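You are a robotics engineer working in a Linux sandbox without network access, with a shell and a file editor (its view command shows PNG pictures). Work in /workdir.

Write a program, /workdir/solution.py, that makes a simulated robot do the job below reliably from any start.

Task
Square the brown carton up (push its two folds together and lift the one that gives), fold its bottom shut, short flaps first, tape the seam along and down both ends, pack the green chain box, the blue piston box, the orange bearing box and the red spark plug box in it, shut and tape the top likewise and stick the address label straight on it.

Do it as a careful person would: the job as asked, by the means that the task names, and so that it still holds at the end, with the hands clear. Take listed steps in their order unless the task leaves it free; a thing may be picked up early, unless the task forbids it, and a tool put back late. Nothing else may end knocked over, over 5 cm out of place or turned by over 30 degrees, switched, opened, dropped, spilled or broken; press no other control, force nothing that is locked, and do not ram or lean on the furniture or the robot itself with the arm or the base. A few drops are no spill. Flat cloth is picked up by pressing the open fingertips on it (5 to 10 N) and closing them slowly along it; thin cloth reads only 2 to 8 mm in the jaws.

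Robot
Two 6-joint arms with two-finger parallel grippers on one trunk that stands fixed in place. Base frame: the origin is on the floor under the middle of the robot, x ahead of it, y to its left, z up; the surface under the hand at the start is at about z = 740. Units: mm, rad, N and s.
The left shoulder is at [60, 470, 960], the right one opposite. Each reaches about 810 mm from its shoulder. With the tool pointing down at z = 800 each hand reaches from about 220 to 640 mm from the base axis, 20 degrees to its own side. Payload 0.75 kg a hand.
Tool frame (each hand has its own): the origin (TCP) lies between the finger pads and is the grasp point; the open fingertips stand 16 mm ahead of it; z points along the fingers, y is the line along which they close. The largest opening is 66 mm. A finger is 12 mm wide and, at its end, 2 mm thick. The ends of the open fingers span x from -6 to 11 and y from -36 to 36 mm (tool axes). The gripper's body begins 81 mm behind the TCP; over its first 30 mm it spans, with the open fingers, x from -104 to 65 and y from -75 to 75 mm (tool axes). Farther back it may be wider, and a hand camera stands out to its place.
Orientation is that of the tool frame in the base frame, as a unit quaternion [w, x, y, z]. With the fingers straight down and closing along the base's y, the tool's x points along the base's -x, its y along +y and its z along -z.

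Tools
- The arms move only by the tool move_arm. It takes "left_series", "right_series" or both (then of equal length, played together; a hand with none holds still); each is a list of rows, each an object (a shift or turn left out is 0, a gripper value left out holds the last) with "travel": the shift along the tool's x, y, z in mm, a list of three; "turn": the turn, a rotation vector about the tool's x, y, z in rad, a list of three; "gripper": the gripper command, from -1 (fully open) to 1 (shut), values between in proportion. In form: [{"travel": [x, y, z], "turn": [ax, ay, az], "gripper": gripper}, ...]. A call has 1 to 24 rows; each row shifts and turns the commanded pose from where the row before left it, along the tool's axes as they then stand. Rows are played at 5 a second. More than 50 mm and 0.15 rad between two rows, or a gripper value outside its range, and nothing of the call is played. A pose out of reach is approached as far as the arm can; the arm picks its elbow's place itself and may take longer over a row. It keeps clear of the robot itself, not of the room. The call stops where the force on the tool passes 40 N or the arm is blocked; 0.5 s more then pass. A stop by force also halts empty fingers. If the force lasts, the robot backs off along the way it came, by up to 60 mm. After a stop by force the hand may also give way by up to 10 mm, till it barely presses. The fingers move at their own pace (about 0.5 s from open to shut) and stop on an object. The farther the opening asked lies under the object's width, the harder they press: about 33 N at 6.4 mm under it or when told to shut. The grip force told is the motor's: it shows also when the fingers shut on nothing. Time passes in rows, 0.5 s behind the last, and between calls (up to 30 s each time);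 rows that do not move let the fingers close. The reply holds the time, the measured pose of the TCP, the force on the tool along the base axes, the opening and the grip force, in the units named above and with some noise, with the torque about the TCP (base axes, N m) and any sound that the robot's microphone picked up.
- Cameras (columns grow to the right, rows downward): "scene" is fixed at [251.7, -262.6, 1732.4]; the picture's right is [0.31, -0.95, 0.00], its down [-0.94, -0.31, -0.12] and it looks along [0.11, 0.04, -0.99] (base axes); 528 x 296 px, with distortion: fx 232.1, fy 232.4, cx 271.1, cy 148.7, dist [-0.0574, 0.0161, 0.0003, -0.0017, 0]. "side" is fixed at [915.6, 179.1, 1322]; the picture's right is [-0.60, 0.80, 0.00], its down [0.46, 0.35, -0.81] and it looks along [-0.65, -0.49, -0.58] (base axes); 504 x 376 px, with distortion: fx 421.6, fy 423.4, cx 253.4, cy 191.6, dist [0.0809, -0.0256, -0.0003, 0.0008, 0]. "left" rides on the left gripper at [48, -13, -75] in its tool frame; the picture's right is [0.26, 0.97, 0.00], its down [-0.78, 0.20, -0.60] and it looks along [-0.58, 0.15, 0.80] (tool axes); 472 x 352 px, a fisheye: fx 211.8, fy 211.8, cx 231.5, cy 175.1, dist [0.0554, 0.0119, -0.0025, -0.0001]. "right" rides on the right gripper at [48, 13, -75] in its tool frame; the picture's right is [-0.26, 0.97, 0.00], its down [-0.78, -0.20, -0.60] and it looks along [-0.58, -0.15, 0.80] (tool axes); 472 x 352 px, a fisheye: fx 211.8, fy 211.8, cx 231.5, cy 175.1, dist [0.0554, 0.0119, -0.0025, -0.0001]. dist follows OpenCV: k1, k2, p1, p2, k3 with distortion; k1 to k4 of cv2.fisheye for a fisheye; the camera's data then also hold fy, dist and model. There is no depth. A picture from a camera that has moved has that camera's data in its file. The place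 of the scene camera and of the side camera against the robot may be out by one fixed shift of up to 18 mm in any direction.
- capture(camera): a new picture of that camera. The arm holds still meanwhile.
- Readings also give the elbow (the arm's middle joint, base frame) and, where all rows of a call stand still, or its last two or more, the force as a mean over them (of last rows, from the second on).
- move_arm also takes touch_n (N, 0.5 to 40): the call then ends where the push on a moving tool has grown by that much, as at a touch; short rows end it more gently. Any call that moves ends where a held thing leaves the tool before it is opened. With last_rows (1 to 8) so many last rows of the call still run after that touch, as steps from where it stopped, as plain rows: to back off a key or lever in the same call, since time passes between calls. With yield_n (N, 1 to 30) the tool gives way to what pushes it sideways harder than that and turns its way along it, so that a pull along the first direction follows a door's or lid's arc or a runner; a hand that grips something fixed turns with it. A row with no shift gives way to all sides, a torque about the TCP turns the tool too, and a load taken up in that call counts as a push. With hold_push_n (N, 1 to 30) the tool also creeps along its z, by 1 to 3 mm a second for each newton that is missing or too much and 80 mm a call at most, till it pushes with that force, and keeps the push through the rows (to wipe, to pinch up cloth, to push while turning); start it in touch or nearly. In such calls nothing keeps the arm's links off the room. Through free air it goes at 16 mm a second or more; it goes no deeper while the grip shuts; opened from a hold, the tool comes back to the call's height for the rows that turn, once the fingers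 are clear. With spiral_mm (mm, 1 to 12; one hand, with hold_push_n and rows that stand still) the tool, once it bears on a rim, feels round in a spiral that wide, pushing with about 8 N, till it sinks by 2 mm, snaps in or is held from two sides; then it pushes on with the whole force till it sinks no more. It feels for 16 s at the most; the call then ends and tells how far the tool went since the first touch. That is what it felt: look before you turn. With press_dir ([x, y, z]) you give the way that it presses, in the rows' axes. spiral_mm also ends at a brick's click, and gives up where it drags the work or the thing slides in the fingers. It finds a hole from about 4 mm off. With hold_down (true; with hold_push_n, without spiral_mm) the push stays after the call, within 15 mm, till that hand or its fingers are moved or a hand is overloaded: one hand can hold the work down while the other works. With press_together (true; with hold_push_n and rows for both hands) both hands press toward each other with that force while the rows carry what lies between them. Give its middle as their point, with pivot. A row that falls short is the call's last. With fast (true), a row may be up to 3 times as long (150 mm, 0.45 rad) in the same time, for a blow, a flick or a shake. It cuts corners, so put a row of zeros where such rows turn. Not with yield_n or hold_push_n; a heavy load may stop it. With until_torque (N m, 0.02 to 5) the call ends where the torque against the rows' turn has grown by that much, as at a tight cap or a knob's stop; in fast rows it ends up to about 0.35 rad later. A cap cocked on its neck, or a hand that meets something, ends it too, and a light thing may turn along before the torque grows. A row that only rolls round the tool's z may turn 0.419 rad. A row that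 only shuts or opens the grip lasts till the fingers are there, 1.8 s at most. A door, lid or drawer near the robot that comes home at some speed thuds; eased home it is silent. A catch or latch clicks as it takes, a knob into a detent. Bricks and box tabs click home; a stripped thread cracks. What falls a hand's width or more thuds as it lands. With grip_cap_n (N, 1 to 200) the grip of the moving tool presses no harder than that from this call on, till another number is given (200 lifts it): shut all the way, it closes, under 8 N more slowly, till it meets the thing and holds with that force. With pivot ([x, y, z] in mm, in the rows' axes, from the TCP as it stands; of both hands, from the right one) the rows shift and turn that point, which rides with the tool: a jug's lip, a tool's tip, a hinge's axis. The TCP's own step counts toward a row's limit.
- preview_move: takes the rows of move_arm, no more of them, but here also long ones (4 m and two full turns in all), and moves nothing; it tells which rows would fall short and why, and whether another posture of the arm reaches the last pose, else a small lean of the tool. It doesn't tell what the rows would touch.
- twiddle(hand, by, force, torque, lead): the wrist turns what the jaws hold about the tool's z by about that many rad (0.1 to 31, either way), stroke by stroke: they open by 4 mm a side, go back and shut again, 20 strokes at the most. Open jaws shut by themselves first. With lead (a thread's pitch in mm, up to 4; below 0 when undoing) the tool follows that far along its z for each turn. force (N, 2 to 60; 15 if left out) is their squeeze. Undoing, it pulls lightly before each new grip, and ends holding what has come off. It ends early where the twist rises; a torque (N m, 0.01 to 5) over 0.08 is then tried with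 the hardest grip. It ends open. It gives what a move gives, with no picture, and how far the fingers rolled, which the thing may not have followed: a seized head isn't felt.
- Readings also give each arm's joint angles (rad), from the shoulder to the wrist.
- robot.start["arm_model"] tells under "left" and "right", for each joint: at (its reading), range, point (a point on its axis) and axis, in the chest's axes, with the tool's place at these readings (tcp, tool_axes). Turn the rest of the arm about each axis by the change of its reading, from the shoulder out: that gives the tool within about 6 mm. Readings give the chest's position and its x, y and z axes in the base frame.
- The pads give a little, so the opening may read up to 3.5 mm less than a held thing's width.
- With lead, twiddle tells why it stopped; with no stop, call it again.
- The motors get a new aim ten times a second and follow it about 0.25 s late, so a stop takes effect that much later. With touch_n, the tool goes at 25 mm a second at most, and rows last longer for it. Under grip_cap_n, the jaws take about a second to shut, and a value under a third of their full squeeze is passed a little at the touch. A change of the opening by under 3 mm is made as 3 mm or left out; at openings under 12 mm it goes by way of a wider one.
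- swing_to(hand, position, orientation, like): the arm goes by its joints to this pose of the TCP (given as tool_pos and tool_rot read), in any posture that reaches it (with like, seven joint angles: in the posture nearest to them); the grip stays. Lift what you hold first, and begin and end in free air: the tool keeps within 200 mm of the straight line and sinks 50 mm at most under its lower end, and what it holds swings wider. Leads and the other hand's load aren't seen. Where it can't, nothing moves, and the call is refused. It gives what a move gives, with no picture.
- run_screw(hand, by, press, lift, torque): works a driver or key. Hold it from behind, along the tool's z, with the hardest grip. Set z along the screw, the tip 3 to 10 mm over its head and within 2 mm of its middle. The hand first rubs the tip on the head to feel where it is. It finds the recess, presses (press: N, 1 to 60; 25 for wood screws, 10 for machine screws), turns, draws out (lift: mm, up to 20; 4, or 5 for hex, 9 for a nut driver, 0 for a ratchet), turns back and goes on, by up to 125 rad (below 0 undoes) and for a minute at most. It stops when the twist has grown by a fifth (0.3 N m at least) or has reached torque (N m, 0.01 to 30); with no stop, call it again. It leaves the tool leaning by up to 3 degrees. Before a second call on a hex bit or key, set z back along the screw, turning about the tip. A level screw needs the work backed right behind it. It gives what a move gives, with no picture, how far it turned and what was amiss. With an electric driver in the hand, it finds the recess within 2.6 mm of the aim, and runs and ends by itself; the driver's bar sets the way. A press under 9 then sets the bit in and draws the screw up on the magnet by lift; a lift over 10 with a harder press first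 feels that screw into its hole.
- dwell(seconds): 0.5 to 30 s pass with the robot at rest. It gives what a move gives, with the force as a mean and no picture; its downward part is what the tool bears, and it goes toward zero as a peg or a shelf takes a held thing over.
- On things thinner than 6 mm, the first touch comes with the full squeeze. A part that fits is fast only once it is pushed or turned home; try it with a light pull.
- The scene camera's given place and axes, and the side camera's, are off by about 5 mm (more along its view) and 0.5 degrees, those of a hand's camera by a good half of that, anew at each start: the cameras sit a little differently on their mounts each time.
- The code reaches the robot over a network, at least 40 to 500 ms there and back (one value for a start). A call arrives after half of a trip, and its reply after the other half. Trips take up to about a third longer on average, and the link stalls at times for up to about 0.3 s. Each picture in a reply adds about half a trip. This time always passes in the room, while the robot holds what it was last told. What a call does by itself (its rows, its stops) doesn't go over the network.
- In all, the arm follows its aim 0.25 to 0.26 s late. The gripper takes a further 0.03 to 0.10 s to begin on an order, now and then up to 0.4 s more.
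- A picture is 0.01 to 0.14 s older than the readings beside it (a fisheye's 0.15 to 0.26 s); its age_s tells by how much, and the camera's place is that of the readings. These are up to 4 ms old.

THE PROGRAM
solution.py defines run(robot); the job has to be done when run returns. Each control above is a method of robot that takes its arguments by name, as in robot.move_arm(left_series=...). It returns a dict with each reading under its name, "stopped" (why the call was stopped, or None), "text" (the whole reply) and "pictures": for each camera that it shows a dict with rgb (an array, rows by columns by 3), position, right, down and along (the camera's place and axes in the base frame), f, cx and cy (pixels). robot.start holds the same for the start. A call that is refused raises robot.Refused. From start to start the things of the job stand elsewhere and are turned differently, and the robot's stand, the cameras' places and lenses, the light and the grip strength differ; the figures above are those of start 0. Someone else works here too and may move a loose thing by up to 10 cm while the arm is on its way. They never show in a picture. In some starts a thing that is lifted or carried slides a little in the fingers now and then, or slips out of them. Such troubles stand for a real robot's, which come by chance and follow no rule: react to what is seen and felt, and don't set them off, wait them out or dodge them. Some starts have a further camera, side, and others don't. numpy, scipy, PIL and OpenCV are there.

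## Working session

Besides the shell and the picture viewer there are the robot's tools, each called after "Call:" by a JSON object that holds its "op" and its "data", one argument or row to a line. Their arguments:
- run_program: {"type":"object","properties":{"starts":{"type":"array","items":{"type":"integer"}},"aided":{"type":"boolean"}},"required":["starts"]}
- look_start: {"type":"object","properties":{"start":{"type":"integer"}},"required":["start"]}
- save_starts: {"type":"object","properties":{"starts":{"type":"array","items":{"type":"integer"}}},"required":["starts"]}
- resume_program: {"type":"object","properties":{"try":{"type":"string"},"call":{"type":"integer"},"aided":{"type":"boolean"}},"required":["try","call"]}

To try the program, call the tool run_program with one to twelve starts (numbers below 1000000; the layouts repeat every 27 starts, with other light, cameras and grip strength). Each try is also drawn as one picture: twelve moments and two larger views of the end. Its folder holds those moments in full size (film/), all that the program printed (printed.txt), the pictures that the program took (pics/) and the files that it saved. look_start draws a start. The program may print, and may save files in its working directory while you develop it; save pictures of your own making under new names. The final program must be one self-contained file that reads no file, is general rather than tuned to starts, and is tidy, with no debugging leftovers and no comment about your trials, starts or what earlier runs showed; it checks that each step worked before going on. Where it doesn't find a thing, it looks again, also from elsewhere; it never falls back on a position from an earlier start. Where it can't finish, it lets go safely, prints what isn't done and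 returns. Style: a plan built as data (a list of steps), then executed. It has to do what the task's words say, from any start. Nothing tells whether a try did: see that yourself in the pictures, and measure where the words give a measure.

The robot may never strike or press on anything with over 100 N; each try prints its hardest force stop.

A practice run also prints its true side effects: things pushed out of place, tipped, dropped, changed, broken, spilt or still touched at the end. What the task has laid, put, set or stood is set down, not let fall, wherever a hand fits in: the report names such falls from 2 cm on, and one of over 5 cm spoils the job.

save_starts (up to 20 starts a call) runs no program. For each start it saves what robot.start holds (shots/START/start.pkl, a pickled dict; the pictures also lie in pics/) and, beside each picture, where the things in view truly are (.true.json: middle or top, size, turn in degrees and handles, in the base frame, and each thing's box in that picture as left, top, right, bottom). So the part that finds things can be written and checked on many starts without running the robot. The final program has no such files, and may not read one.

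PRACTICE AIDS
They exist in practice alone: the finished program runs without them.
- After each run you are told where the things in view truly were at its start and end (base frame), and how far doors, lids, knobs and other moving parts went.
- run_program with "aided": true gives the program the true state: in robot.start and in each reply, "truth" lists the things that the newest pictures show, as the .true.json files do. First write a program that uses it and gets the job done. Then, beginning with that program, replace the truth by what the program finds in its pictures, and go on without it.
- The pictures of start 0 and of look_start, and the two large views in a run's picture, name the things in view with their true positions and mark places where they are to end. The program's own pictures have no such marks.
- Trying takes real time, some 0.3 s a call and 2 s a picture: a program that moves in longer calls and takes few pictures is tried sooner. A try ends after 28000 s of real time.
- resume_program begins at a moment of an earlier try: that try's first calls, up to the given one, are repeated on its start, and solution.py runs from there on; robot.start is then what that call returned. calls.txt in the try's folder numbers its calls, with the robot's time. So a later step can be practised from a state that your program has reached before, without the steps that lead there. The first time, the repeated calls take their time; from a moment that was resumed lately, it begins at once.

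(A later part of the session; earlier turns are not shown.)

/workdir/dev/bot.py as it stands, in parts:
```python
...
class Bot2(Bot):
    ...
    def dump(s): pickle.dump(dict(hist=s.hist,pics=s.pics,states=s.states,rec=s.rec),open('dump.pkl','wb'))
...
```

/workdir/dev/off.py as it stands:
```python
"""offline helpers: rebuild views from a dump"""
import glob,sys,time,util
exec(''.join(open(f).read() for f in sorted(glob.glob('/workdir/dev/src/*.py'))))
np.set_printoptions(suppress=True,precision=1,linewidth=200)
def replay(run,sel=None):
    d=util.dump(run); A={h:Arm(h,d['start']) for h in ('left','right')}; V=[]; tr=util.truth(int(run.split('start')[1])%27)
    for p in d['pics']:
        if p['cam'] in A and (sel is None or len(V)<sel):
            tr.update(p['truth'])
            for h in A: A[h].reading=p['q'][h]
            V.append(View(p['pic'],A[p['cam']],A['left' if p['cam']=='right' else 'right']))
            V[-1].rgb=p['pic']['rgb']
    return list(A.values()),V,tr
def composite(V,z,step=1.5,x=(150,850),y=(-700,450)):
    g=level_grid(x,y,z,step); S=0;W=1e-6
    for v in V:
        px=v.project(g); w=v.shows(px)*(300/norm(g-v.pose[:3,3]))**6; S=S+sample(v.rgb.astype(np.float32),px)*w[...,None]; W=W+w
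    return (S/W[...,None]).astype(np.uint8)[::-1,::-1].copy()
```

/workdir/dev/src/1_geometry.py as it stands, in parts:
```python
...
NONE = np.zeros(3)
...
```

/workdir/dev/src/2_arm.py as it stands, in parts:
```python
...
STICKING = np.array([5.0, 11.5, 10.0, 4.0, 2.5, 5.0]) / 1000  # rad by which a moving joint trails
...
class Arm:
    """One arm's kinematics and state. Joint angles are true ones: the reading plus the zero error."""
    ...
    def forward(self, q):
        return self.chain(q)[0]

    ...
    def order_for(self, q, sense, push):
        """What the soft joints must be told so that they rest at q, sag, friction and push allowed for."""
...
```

View /workdir/v/a.png

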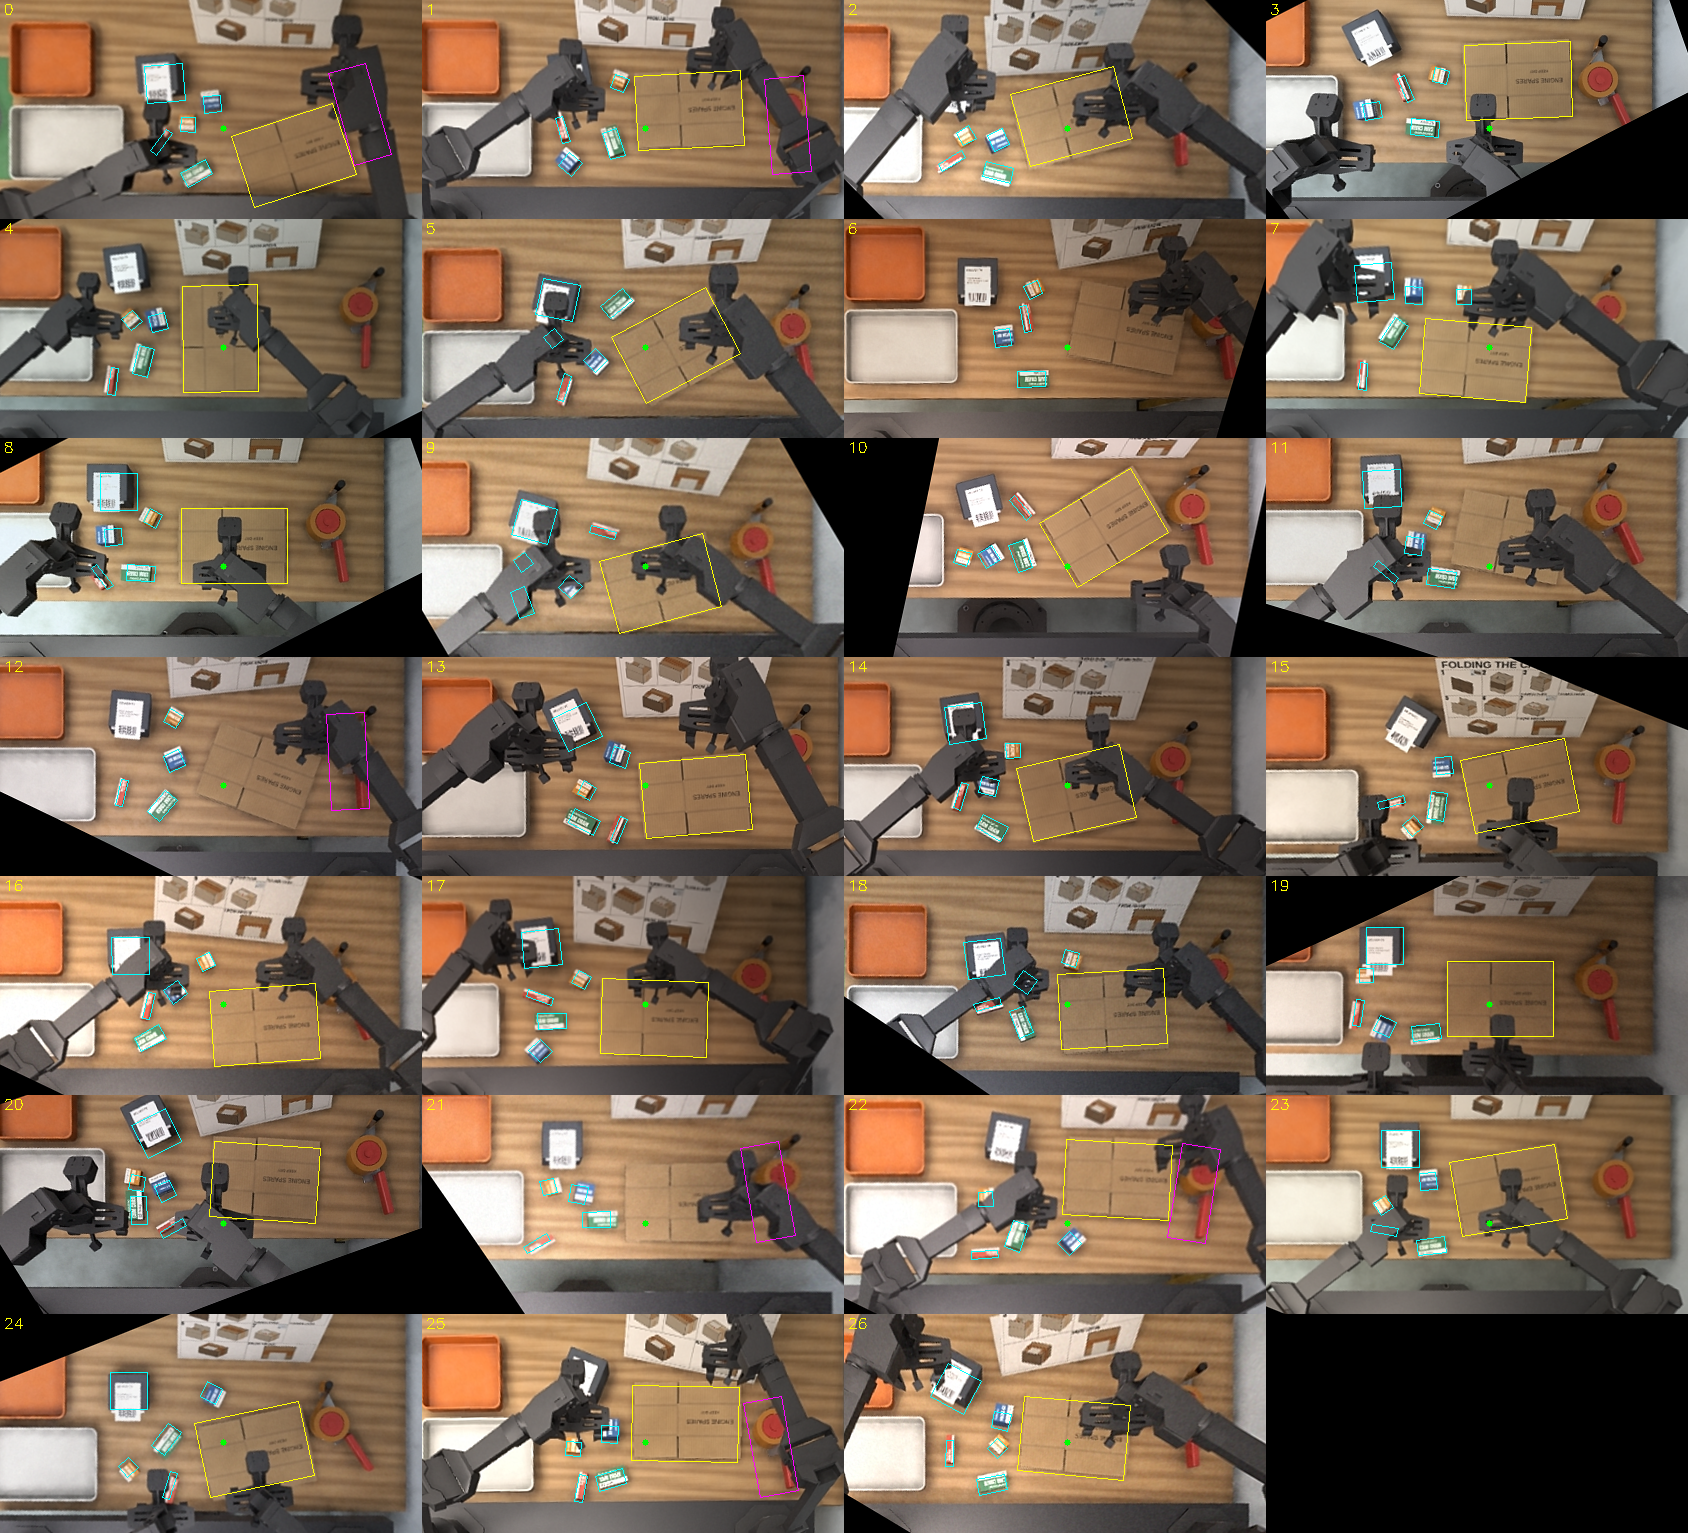

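```bash
cd /workdir/dev; cat > t4.py <<'E'
from off import *
np.set_printoptions(precision=2)
E=[];
for run in sorted(glob.glob('../runs/048*')):
    d=util.dump(run)
    for h in ('left','right'):
        a=Arm(h,d['start']); R=[r for r in d['rec'] if r[0]==h]
        R=[r for r,n in zip(R,R[1:]+[None]) if n is None or n[6]!=r[6]+1]
        S=np.array([a.order_for(r[5],np.zeros(6),NONE)-r[5] for r in R]); F=np.array([STICKING*r[3] for r in R]); y=np.array([r[1]-r[2] for r in R])
        k=np.linalg.lstsq(np.c_[S.ravel(),F.ravel()],y.ravel(),rcond=None)[0]; res=y-k[0]*S-k[1]*F
        pj=np.array([np.linalg.lstsq(np.c_[S[:,j],F[:,j]],y[:,j],rcond=None)[0] for j in range(6)])
        e=[a.forward(r[2]+x)[:3,3]-a.forward(r[2])[:3,3] for r,x in zip(R,res)]
        print(run[-7:],h[0],len(R),k,'res',res.std(0)*1e3,'mm',np.abs(e).max(0).round(),'sag',pj[[1,2,4],0],'fr',pj[:,1])
print(S*1e3); print(F*1e3); print(y*1e3)
E
python3 t4.py; sed -n 1,10p bot.py | cut -c1-200; cat ../runs/048_start27/log.txt | head
```

```text
start27 l 6 [0.66 0.98] res [1.83 3.68 6.12 3.16 3.84 4.71] mm [1. 2. 3.] sag [ 0.63  0.75 -1.74] fr [ 0.63  0.95  0.83 -1.53  1.6   1.38]
start27 r 6 [0.4  0.48] res [3.27 6.16 4.35 4.94 4.94 4.45] mm [4. 2. 5.] sag [ 0.8  -0.72 -1.53] fr [ 0.95  0.97  0.48 -0.77 -0.44  0.95]
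start29 l 6 [0.19 0.8 ] res [2.52 3.94 3.62 5.01 1.76 4.71] mm [1. 1. 3.] sag [0.12 0.48 0.31] fr [0.52 0.71 0.93 0.62 1.44 1.44]
start29 r 6 [0.35 0.8 ] res [2.64 4.86 4.89 9.76 5.19 4.67] mm [2. 2. 3.] sag [ 0.35  0.48 -1.41] fr [0.35 1.11 0.73 0.81 0.59 0.73]
start30 l 6 [0.16 0.5 ] res [2.65 1.51 1.78 5.36 3.16 4.93] mm [1. 2. 1.] sag [ 0.24 -0.04  1.46] fr [0.76 0.63 0.44 0.94 0.41 1.15]
start30 r 6 [0.22 0.55] res [1.96 4.63 4.55 8.3  3.07 3.54] mm [2. 3. 3.] sag [0.22 0.2  0.03] fr [ 0.41  0.86  0.17 -0.08  0.63  1.08]
start31 l 6 [0.2  0.69] res [2.61 2.3  4.93 4.68 4.8  3.56] mm [1. 2. 2.] sag [0.22 0.17 6.36] fr [0.89 0.74 0.7  1.26 0.23 1.11]
start31 r 6 [0.3  0.65] res [3.16 5.6  9.93 9.25 8.73 5.21] mm [3. 3. 4.] sag [0.25 0.49 0.54] fr [0.28 0.95 0.36 0.02 2.14 1.03]
start34 l 6 [0.17 0.21] res [2.94 6.16 5.65 3.5  5.46 3.7 ] mm [2. 3. 3.] sag [ 0.38 -0.3  -1.97] fr [ 0.69  0.58  0.01 -0.13 -0.63  0.64]
start34 r 6 [0.38 0.83] res [3.84 4.14 4.15 9.67 1.97 9.07] mm [3. 2. 4.] sag [ 0.38  0.42 -1.02] fr [0.95 1.02 0.54 0.74 1.34 1.78]
start37 l 6 [0.13 0.63] res [2.55 3.85 3.21 5.55 2.55 3.14] mm [1. 1. 2.] sag [0.1  0.44 3.1 ] fr [0.26 0.82 0.66 0.77 0.03 0.91]
start37 r 6 [0.29 0.63] res [2.53 4.97 6.02 7.63 4.72 2.61] mm [1. 2. 3.] sag [0.35 0.26 1.8 ] fr [ 0.51  0.86  0.55 -0.13  0.57  0.44]
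start47 l 6 [0.14 0.26] res [2.66 2.81 3.6  6.36 4.17 6.04] mm [2. 2. 3.] sag [0.14 0.29 3.25] fr [ 0.62  0.45 -0.07  0.7   0.55  1.21]
start47 r 6 [0.18 0.58] res [3.01 4.24 3.42 7.73 2.59 5.76] mm [2. 3. 3.] sag [0.21 0.22 0.68] fr [ 0.58  0.69  0.48 -0.24  0.17  1.27]
start49 l 6 [0.16 0.59] res [1.08 2.84 4.53 5.15 5.14 3.84] mm [1. 2. 2.] sag [0.11 0.49 4.7 ] fr [0.66 0.74 0.51 0.69 0.6  0.97]
start49 r 6 [0.24 0.71] res [ 3.46  5.98  6.96 10.57  3.29  7.34] mm [4. 2. 2.] sag [ 0.39 -0.23 -2.93] fr [ 0.28  0.92  0.68 -0.05  1.77  0.74]
[[  0.   -16.48  -8.18   0.2    1.27  -0.  ]
 [  0.   -17.75  -8.66   0.95   0.21   0.  ]
 [  0.   -10.91  -9.47   0.81  -1.94  -0.  ]
 [  0.   -16.59  -8.37   0.36   0.75  -0.  ]
 [  0.   -21.76  -9.31  -0.04  -0.67   0.  ]
 [  0.   -20.65  -8.96   0.22   0.02   0.  ]]
[[ -5.   -11.5   10.     4.     2.5   -5.  ]
 [  5.    11.5    8.67   4.    -2.5    5.  ]
 [ -5.   -11.5   10.    -4.    -2.5   -5.  ]
 [  5.    11.5  -10.    -4.     2.5    5.  ]
 [  5.    11.5  -10.    -4.    -2.5   -5.  ]
 [ -5.   -11.5   10.    -4.     2.5   -5.  ]]
[[  1.03 -25.39  21.85 -12.47  -1.98   0.91]
 [  7.67   3.61   5.78  -6.02  -7.54  13.12]
 [  5.37  -5.49   0.23 -24.09   0.59  16.69]
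 [  3.83   7.19  -9.11  -0.53   5.13   2.53]
 [  1.65   0.78   0.27   5.96  -3.19  -1.28]
 [ -1.63 -17.98   7.14  -1.94   0.21  -4.  ]]
from vis import *
D=np.radians
import time; T0=time.time()
FRICTION=np.array([5.0,11.5,10.0,4.0,2.5,5.0])/1000
GIVE=np.array([13.0,4.0,3.7,12.0,4.5,12.0])/1000
def sag(hand,q):
    T,pts,ax=chain(hand,q)
    lift=lambda j,V: np.cross(ax[j],V)[2]/1e6
    up,fore,tool=pts[2]-pts[1],pts[3]-pts[2],100*T[:3,2]-12*T[:3,0]
    return np.array([0,lift(1,44*up+44*fore+33*tool),lift(2,30*fore+30*tool),lift(3,70*tool),lift(4,56*tool),lift(5,60*tool)])
#1 2s L [376 298 988] e[ 1 -2  3] w66.0 R [ 378 -419 1001] e[4 0 6] w66.0
#5 6s L [398 127 969] e[0 0 5] w66.0 R [ 424 -293  973] e[6 3 9] w66.0
#8 10s L [321  20 967] e[1 0 3] w66.0 R [ 338 -448  950] e[4 0 6] w66.0
#11 13s L [296 152 976] e[0 0 1] w66.0 R [ 299 -232  982] e[3 0 8] w66.0
#14 16s L [351 327 958] e[ 0 -1  3] w66.0 R [323 -58 960] e[3 2 6] w66.0
#18 21s L [463 199 981] e[ 1 -2  7] w66.0 R [ 462 -221  978] e[1 0 4] w66.0
```

```bash
cd /workdir; cat runs/011_start19/log.txt | cut -c1-200 | head -40; cat runs/012_start19/log.txt | cut -c1-200 | head -24; cat runs/017_start19/log.txt | cut -c1-200 | head -24; cat runs/018_start19/log.txt | cut -c1-200| head
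```

```text
#4 10s/7 move L tip [404  30 759] e[-1 -2  1] F[-8 10  2] w66.0 R tip [ 402 -336  755] e[-3 -2 -3] F[-3 -2  2] w66.0
#5 12s/8 move L tip [406  29 745] e[ 0 -3  2] F[-6  7  4] w66.0 R tip [ 401 -335  746] e[-4 -1 -2] F[-5 -1  5] w66.0
#6 14s/10 move L tip [406  23 744] e[1 0 1] F[-9 11  4] w66.0 R tip [ 407 -322  747] e[2 1 0] F[-7 -2  4] w66.0
#9 17s/15 move L tip [404  22 744] e[-1 -2  1] F[-6 14  4] w66.0 R tip [ 407 -322  747] e[2 2 0] F[-6 -8  4] w66.0
#10 18s/17 move L tip [404  22 744] e[-1 -1  1] F[-6 21  2] w66.0 R tip [ 406 -321  747] e[1 3 0] F[ -6 -15   3] w66.0
#11 20s/19 move R tip [ 408 -321  760] e[3 3 1] F[  3 -12  -7] w66.0
   pic2  BW:178 FB:0 LB:0 LT:0 LW:2 RB:0 RT:0 RW:2 | carton [404, -79, 746] y-90.0 t2 | inside [360, -77, 817] y-90.0 tNone | gun [439, -456, 769] y10.0 t0
#13 23s/23 move R tip [ 407 -320  747] e[ 2  3 -1] F[ -7 -13   5] w66.0
#14 24s/24 move L tip [404  23 743] e[-1 -1  0] F[-4 15  4] w66.0 R tip [ 407 -320  747] e[ 2  3 -1] F[ -8 -11   5] w66.0
#15 26s/26 move L tip [403  22 743] e[-2 -2  0] F[ 4 14  2] w66.0 R tip [ 407 -320  747] e[ 2  3 -1] F[ -5 -19   5] w66.0
#16 28s/28 move R tip [ 409 -320  762] e[3 4 2] F[  5 -17  -7] w66.0
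   pic3  BW:172 FB:0 LB:0 LT:0 LW:7 RB:0 RT:0 RW:7 | carton [404, -79, 742] y-90.0 t0 | inside [359, -79, 814] y-90.0 tNone | gun [439, -456, 769] y10.0 t0
#18 31s/33 move R tip [ 407 -317  781] e[2 4 3] F[ -2 -18  -4] w66.0
   pic4  BT:0 BW:163 FB:0 LB:0 LT:0 LW:16 RB:0 RT:0 RW:16 | carton [402, -80, 742] y-90.0 t0 | inside [358, -80, 813] y-90.0 tNone
#20 33s/36 move L tip [402  21 743] e[-3 -3  0] F[ 8 -5  2] w66.0 R tip [ 408 -318  783] e[3 3 4] F[ 6 -2 -5] w66.0
   pic5  BT:0 BW:167 FB:0 LB:0 LT:0 LW:12 RB:0 RT:0 RW:12 | carton [403, -80, 745] y-90.0 t2 | inside [358, -78, 816] y-90.0 tNone
#19 34s/65 move R tip [ 409 -291  832] e[4 0 7] F[ -3 -14   1] w66.0 L tip [403  22 742] e[-2 -2  0] F[8 2 1] w66.0
   pic0  BB:0 BT:0 BW:140 FB:0 FT:0 LB:0 LT:0 LW:39 RT:0 | carton [402, -81, 742] y-90.0 t0 | inside [357, -81, 814] y-90.0 tNone
#21 37s/74 move L tip [405  22 747] e[ 0 -1  4] F[1 5 8] w66.0 R tip [ 410 -255  862] e[ 5 -1  6] F[ 0 -7 -1] w65.7
   pic1  BB:0 BT:0 BW:119 FB:0 FT:0 LB:0 LT:0 LW:60 RT:0 | carton [403, -79, 744] y-91.0 t2 | inside [358, -81, 816] y-91.0 tNone
#23 41s/83 move R tip [ 409 -178  885] e[ 4  5 11] F[-5 -7  7] w65.4
   pic2  BB:0 BT:0 BW:86 FB:1 FT:0 LB:0 LT:0 LW:93 RT:0 | carton [403, -80, 746] y-91.0 t2 | inside [357, -82, 817] y-91.0 tNone
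#25 43s/88 move L tip [405  22 746] e[0 0 3] F[-2  3  8] w66.0 R tip [ 412 -182  885] e[ 7  2 10] F[-2 -3  9] w66.0
   pic3  BB:0 BT:0 BW:87 FB:1 FT:0 LB:0 LT:0 LW:92 RT:0 | carton [403, -80, 745] y-91.0 t2 | inside [358, -82, 817] y-91.0 tNone
#27 47s/96 move R tip [ 406 -254  870] e[1 0 1] F[ 9  4 -3] w66.0
   pic4  BB:0 BT:0 BW:137 FB:1 FT:0 LB:0 LT:0 LW:43 RT:0 | carton [404, -79, 744] y-91.0 t1 | inside [359, -81, 816] y-91.0 tNone
   pic5  BB:0 BT:0 BW:137 FB:0 LB:0 LT:0 LW:43 RT:0 RW:43 | carton [404, -80, 744] y-91.0 t1 | inside [359, -81, 816] y-91.0 tNone
#31 56s/112 move L tip [406  25 771] e[1 0 0] F[ 2 -2  3] w66.0
#32 60s/116 move R tip [ 404 -173  862] e[-1 -1  0] F[2 1 4] w66.0
   pic6  BB:0 BT:0 BW:137 FB:0 LB:0 LT:0 LW:42 RT:0 RW:42 | carton [405, -80, 742] y-91.0 t0 | inside [360, -80, 813] y-91.0 tNone
#34 62s/120 move R tip [ 402 -246  864] e[-3 -2  0] F[ 8  5 -2] w66.0
   pic7  BB:0 BT:0 BW:137 FB:0 LB:0 LT:0 LW:42 RT:0 RW:42 | carton [405, -80, 742] y-91.0 t0 | inside [360, -80, 813] y-91.0 tNone
#36 66s/125 move R tip [ 404 -148  860] e[-1 -1 -3] F[2 1 4] w66.0
   pic8  BB:0 BT:0 BW:137 FB:0 LB:0 LT:0 LW:42 RT:0 RW:42 | carton [405, -80, 742] y-91.0 t0 | inside [360, -80, 813] y-91.0 tNone
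#38 69s/129 move R tip [ 405 -244  865] e[0 0 2] F[ 9  4 -4] w66.0
   pic9  BB:0 BT:0 BW:137 FB:0 LB:0 LT:0 LW:42 RT:0 RW:42 | carton [405, -80, 742] y-91.0 t0 | inside [360, -80, 813] y-91.0 tNone
#40 74s/135 move R tip [ 406 -123  863] e[1 1 1] F[-8 -5  2] w66.0
   pic10  BB:0 BT:0 BW:137 FB:0 LB:0 LT:0 LW:42 RT:0 RW:42 | carton [405, -80, 742] y-91.0 t0 | inside [360, -80, 813] y-91.0 tNone
#42 77s/140 move R tip [ 406 -246  865] e[ 0 -2  1] F[ 9  4 -2] w66.0
   pic11  BB:0 BT:0 BW:137 FB:0 LB:0 LT:0 LW:42 RT:0 RW:42 | carton [405, -80, 742] y-91.0 t0 | inside [360, -80, 813] y-91.0 tNone
#28 49s/12 move L tip [409 141 944] e[ 4 -2  0] F[ 1  0 -6] w66.0 R tip [ 404 -274  991] e[-1  0  2] F[-1  0 -6] w66.0
#29 52s/14 swing R tip [ 294 -189  914] e[0 0 1] F[ 3  8 -1] w66.0
#30 55s/17 move R tip [ 328 -189  848] e[ 0  0 -1] F[-5 -7  2] w66.0
#31 57s/21 move R tip [ 320 -188  896] e[0 1 0] F[ 1 -2 -8] w66.0
   pic0  BB:-1 BT:0 BW:136 FB:0 LB:0 LW:43 RB:0 RT:0 RW:43 | carton [394, -82, 760] y-92.0 t9 | inside [361, -81, 838] y-92.0 tNone
#33 59s/25 move R tip [ 320 -187  899] e[1 2 3] F[ 1  0 -3] w6.0
   pic1  BB:-7 BT:0 BW:139 FB:0 LB:0 LW:40 RB:0 RT:0 RW:40 | carton [398, -77, 771] y-92.0 t16 | inside [375, -76, 852] y-92.0 tNone
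#35 62s/31 move R tip [ 358 -190  980] e[ 1 -1 -1] F[-6 -7 -3] w2.7
   pic2  BB:-3 BT:0 BW:144 FB:0 LB:0 LW:35 RB:0 RT:0 RW:35 | carton [347, -69, 838] y-91.0 t55 | inside [380, -69, 916] y-91.0 tNone
#37 65s/37 move R tip [ 420 -197  972] e[12 -8 15] F[-5 -7  9] w2.7
   pic3  BB:1 BT:0 BW:167 FB:0 LB:0 LW:12 RB:0 RT:0 RW:12 | carton [392, -52, 861] y-91.0 t87 | inside [462, -53, 909] y-91.0 tNone
#39 68s/42 move R tip [ 423 -196  967] e[15 -8 25] F[ 2 -2 26] w2.7
   pic4  BB:3 BT:0 BW:168 FB:0 LB:0 LW:11 RB:-2 RT:0 RW:11 | carton [395, -52, 861] y-91.0 t89 | inside [466, -53, 907] y-91.0 tNone
#32 58s/23 move R tip [ 319 -187  898] e[0 2 2] F[ 0 -1 -3] w6.0
#33 61s/26 move R tip [ 372 -190  989] e[ 0 -1  0] F[ 0  1 -8] w2.4
   pic0  BB:-1 BT:0 BW:130 FB:0 LB:0 LW:49 RB:0 RT:0 RW:49 | carton [378, -93, 831] y-91.0 t41 | inside [392, -93, 914] y-91.0 tNone
#35 64s/34 move R tip [ 401 -191  993] e[ 1 -2 -1] F[-9 -7 -5] w2.4
   pic1  BB:-2 BT:0 BW:136 FB:0 LB:0 LW:43 RB:0 RT:0 RW:43 | carton [301, -83, 877] y-90.0 t87 | inside [370, -82, 925] y-90.0 tNone
#37 66s/40 move R tip [ 424 -191  971] e[ 3 -2 17] F[-6 -6 17] w2.7
   pic2  BB:3 BT:3 BW:136 FB:0 LB:0 LW:43 RB:0 RT:0 RW:43 | carton [317, -83, 867] y-90.0 t94 | inside [392, -83, 907] y-90.0 tNone
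#39 68s/45 move R tip [ 432 -191  969] e[11 -3 25] F[ 9  4 28] w2.7
   pic3  BB:7 BT:5 BW:136 FB:0 LB:0 LW:43 RB:-3 RT:-2 RW:43 | carton [325, -83, 870] y-90.0 t96 | inside [401, -83, 907] y-90.0 tNone
#41 71s/49 move R tip [ 421 -192  942] e[ 1 -3 -2] F[2 0 6] w66.0
```

```bash
cd /workdir; cat runs/041_start19/log.txt | cut -c1-170 | head -28; echo; cat runs/047_start19/log.txt | cut -c1-170 | head -32; tail -12 runs/046_start19/log.txt | cut -c1-330
```

```text
   pic0  BB:90 BT:0 BW:90 FB:90 LB:90 LW:89 RB:90 RW:89 | carton [346, -173, 861] y-39.0 t90 | inside [392, -117, 906] y-39.0 tNone | gun [395, -120, 1066] y105.0 t91
#159 329s/154 move R tip [ 312  -25 1118] e[ 3 -2  4] F[ -1 -11  -4] w21.9 heard: rip
      roller [77. -4. 16.] twist -4.2 c [ 4. -4.  7.]
#161 334s/168 move R tip [ 235   37 1070] e[ 0  0 -3] F[  1 -16  -6] w22.2 heard: rip
      roller [92. -0. 12.] twist -0.6 c [ 1. -0.  7.]
#163 338s/179 move R tip [ 185   75 1017] e[-5  1 -3] F[  3 -20  -5] w21.9
      roller [117.  -2.   3.] twist -3.0 c [ 2. -3.  5.]
#165 340s/187 move R tip [171  88 986] e[ 0  0 -6] F[  5 -24  -4] w21.9
      roller [122.  -4.  -6.] twist -3.4 c [ 3. -3.  3.]
#167 343s/194 move R tip [176  85 967] e[  1   0 -11] F[-7 27 -7] w22.5
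      roller [119.  -5. -31.] twist -5.7 c [ 4. -6.  3.]
#169 345s/201 move R tip [181  83 962] e[  7  -2 -11] F[-8 12 -4] w22.8 heard: snap, rip
      roller [118.  -4. -41.] twist -7.6 c [ 3. -9.  4.]
#171 347s/208 move R tip [183  83 951] e[ 8 -3 -1] F[-6 -1  0] w22.8
      roller [116.  -6. -52.] twist -7.7 c [ 3. -9.  4.]
#173 350s/216 move R tip [183  83 931] e[ 9 -2 -2] F[-5 -4  0] w22.8
      roller [116.  -7. -72.] twist -7.4 c [ 3. -8.  4.]
#175 354s/228 move R tip [221  55 994] e[14 -4 -5] F[-1 21 -5] w22.8
      roller [121.  -5. -70.] twist -8.7 c [  4. -10.   5.]
#177 357s/238 move R tip [ 257   25 1038] e[ 9 -1 -1] F[-1 18 -2] w22.8
      roller [133.  -7. -60.] twist -8.4 c [ 6. -9.  5.]
#179 360s/245 move R tip [ 264   13 1040] e[-2  2 -1] F[ 2 17 -1] w22.8
      roller [157.  -3. -66.] twist -8.7 c [  6. -10.   5.]
#181 363s/253 move R tip [ 245   28 1042] e[-1  1  0] F[ -1 -15  -8] w22.8
      roller [180.  -3. -65.] twist -8.4 c [ 7. -9.  5.]
#183 366s/262 move R tip [ 248   22 1151] e[-4 -1  1] F[ -3 -12 -11] w22.8 heard: snap
#184 368s/266 move L tip [466 -74 963] e[ 2  2 -1] F[ 0  0 -6] w0.0
#185 370s/270 move L tip [ 469   73 1002] e[ 5 -1 -2] F[14 -9 -1] w0.0

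   pic0  BB:90 BT:0 BW:90 FB:90 LB:90 LW:89 RB:90 RW:89 | carton [346, -173, 861] y-39.0 t90 | inside [392, -117, 906] y-39.0 tNone | gun [395, -120, 1066] y105.0 t91
#159 329s/22 move R tip [ 312  -25 1118] e[ 3 -2  4] F[ -1 -11  -4] w21.9 heard: rip
      roller [77. -4. 16.] twist -4.2 c [ 4. -4.  7.]
#162 334s/38 move R tip [ 235   36 1071] e[ 0  0 -2] F[  1 -15  -6] w22.2 heard: rip
      roller [93. -1. 11.] twist -1.4 c [ 2. -1.  6.]
#165 339s/54 move R tip [ 188   73 1016] e[-3  1 -4] F[  2 -21  -3] w21.9
      roller [113.  -1.   6.] twist -2.0 c [-1. -3.  5.]
#168 342s/67 move R tip [ 171   88 1004] e[ 0  0 -4] F[  4 -25  -6] w21.9
      roller [125.  -3.   5.] twist -3.5 c [ 2. -4.  4.]
#171 345s/76 move R tip [ 171   89 1008] e[1 0 0] F[  4 -25  -5] w21.9
      roller [127.  -5.   9.] twist -4.0 c [ 2. -4.  3.]
#174 348s/87 move R tip [ 186   81 1003] e[10 -2 -1] F[-7 26 -3] w21.9 heard: rip
      roller [ 94. -11.  10.] twist -3.0 c [15.  0. -2.]
#177 351s/97 move R tip [209  73 996] e[ 33 -10   0] F[ 0 -1  0] w21.9 heard: rip
      roller [83. -6.  9.] twist -2.4 c [ 2. -2.  4.]
#180 354s/107 move R tip [209  74 990] e[33 -9  5] F[-2 -3  4] w22.2
      roller [82. -6.  9.] twist -0.6 c [ 1. -1.  4.]
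#183 357s/118 move R tip [209  73 979] e[ 33 -10   8] F[-1  7  5] w22.8
      roller [77. -7.  7.] twist 1.7 c [0. 2. 3.]
#186 360s/127 move R tip [210  74 971] e[34 -9 14] F[-1  5  9] w23.7
      roller [74. -8.  9.] twist 3.9 c [-0.  5.  5.]
#190 365s/143 move R tip [ 224   55 1034] e[17 -5 18] F[-2 17  7] w24.6
      roller [ 78. -12.  11.] twist 5.1 c [-0.  7.  5.]
#193 369s/157 move R tip [ 265   21 1078] e[17 -5 29] F[-1 11 13] w26.7 heard: rip
      roller [ 63. -17.  14.] twist 8.0 c [-1. 10.  7.]
#196 373s/168 move R tip [ 277   10 1089] e[14 -5 32] F[ 2  8 14] w30.9
      roller [ 61. -18.  16.] twist 13.0 c [-5. 15.  9.]
#199 376s/179 move R tip [ 229   43 1071] e[-2  3  5] F[-1  0 -1] w23.1 heard: snap
      roller [220.  13. -36.] twist -12.8 c [  5. -15.  26.]
#202 380s/191 move R tip [ 236   34 1161] e[ 0 -1  1] F[ -3 -19 -16] w22.8
#203 382s/196 move L tip [467 -75 961] e[ 3  1 -3] F[ 1 -1 -5] w0.0
#204 384s/201 move L tip [ 466   76 1002] e[ 2  2 -2] F[13 -9  1] w0.0
#243 480s/183 move R tip [ 421 -143  915] e[-2 -1  1] F[4 1 7] w44.7
#244 482s/188 move R tip [ 420 -143  915] e[-2  0  1] F[ 3  1 14] w44.7
      {'name': 'address label', 'centre': [393.0, -124.0, 920.0], 'size': [76.0, 114.0, 0.0], 'yaw': -127.0, 'tilt': 0, 'foot_top_z': [914.0, 926.0]}
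#247 485s/200 move L tip [ 366 -103  924] e[-1 -2  9] F[0 2 2] w11.4
#249 489s/210 move L tip [336 -76 922] e[1 0 1] F[  4 -12  -5] w12.0
      {'name': 'address label', 'centre': [392.0, -124.0, 914.0], 'size': [76.0, 114.0, 0.0], 'yaw': -127.0, 'tilt': 0, 'foot_top_z': [914.0, 914.0]}
#253 493s/223 move L tip [ 311   43 1003] e[0 1 2] F[ 2 -9 -3] w12.3
#255 497s/235 move R tip [362 -99 916] e[ 7 -8  2] F[11  4  8] w45.0
#256 499s/238 move R tip [355 -91 964] e[0 0 0] F[-1  0 -6] w45.0
      {'name': 'address label', 'centre': [334.0, -80.0, 914.0], 'size': [76.0, 114.0, 0.0], 'yaw': -127.0, 'tilt': 0, 'foot_top_z': [914.0, 914.0]}
#259 506s/249 swing R tip [ 348 -160  971] e[ 0 -1  1] F[ 9  4 -1] w66.0
{'name': 'address label', 'centre': [334.0, -80.0, 914.0], 'size': [76.0, 114.0, 0.0], 'yaw': -127.0, 'tilt': 0, 'foot_top_z': [914.0, 914.0]}
```

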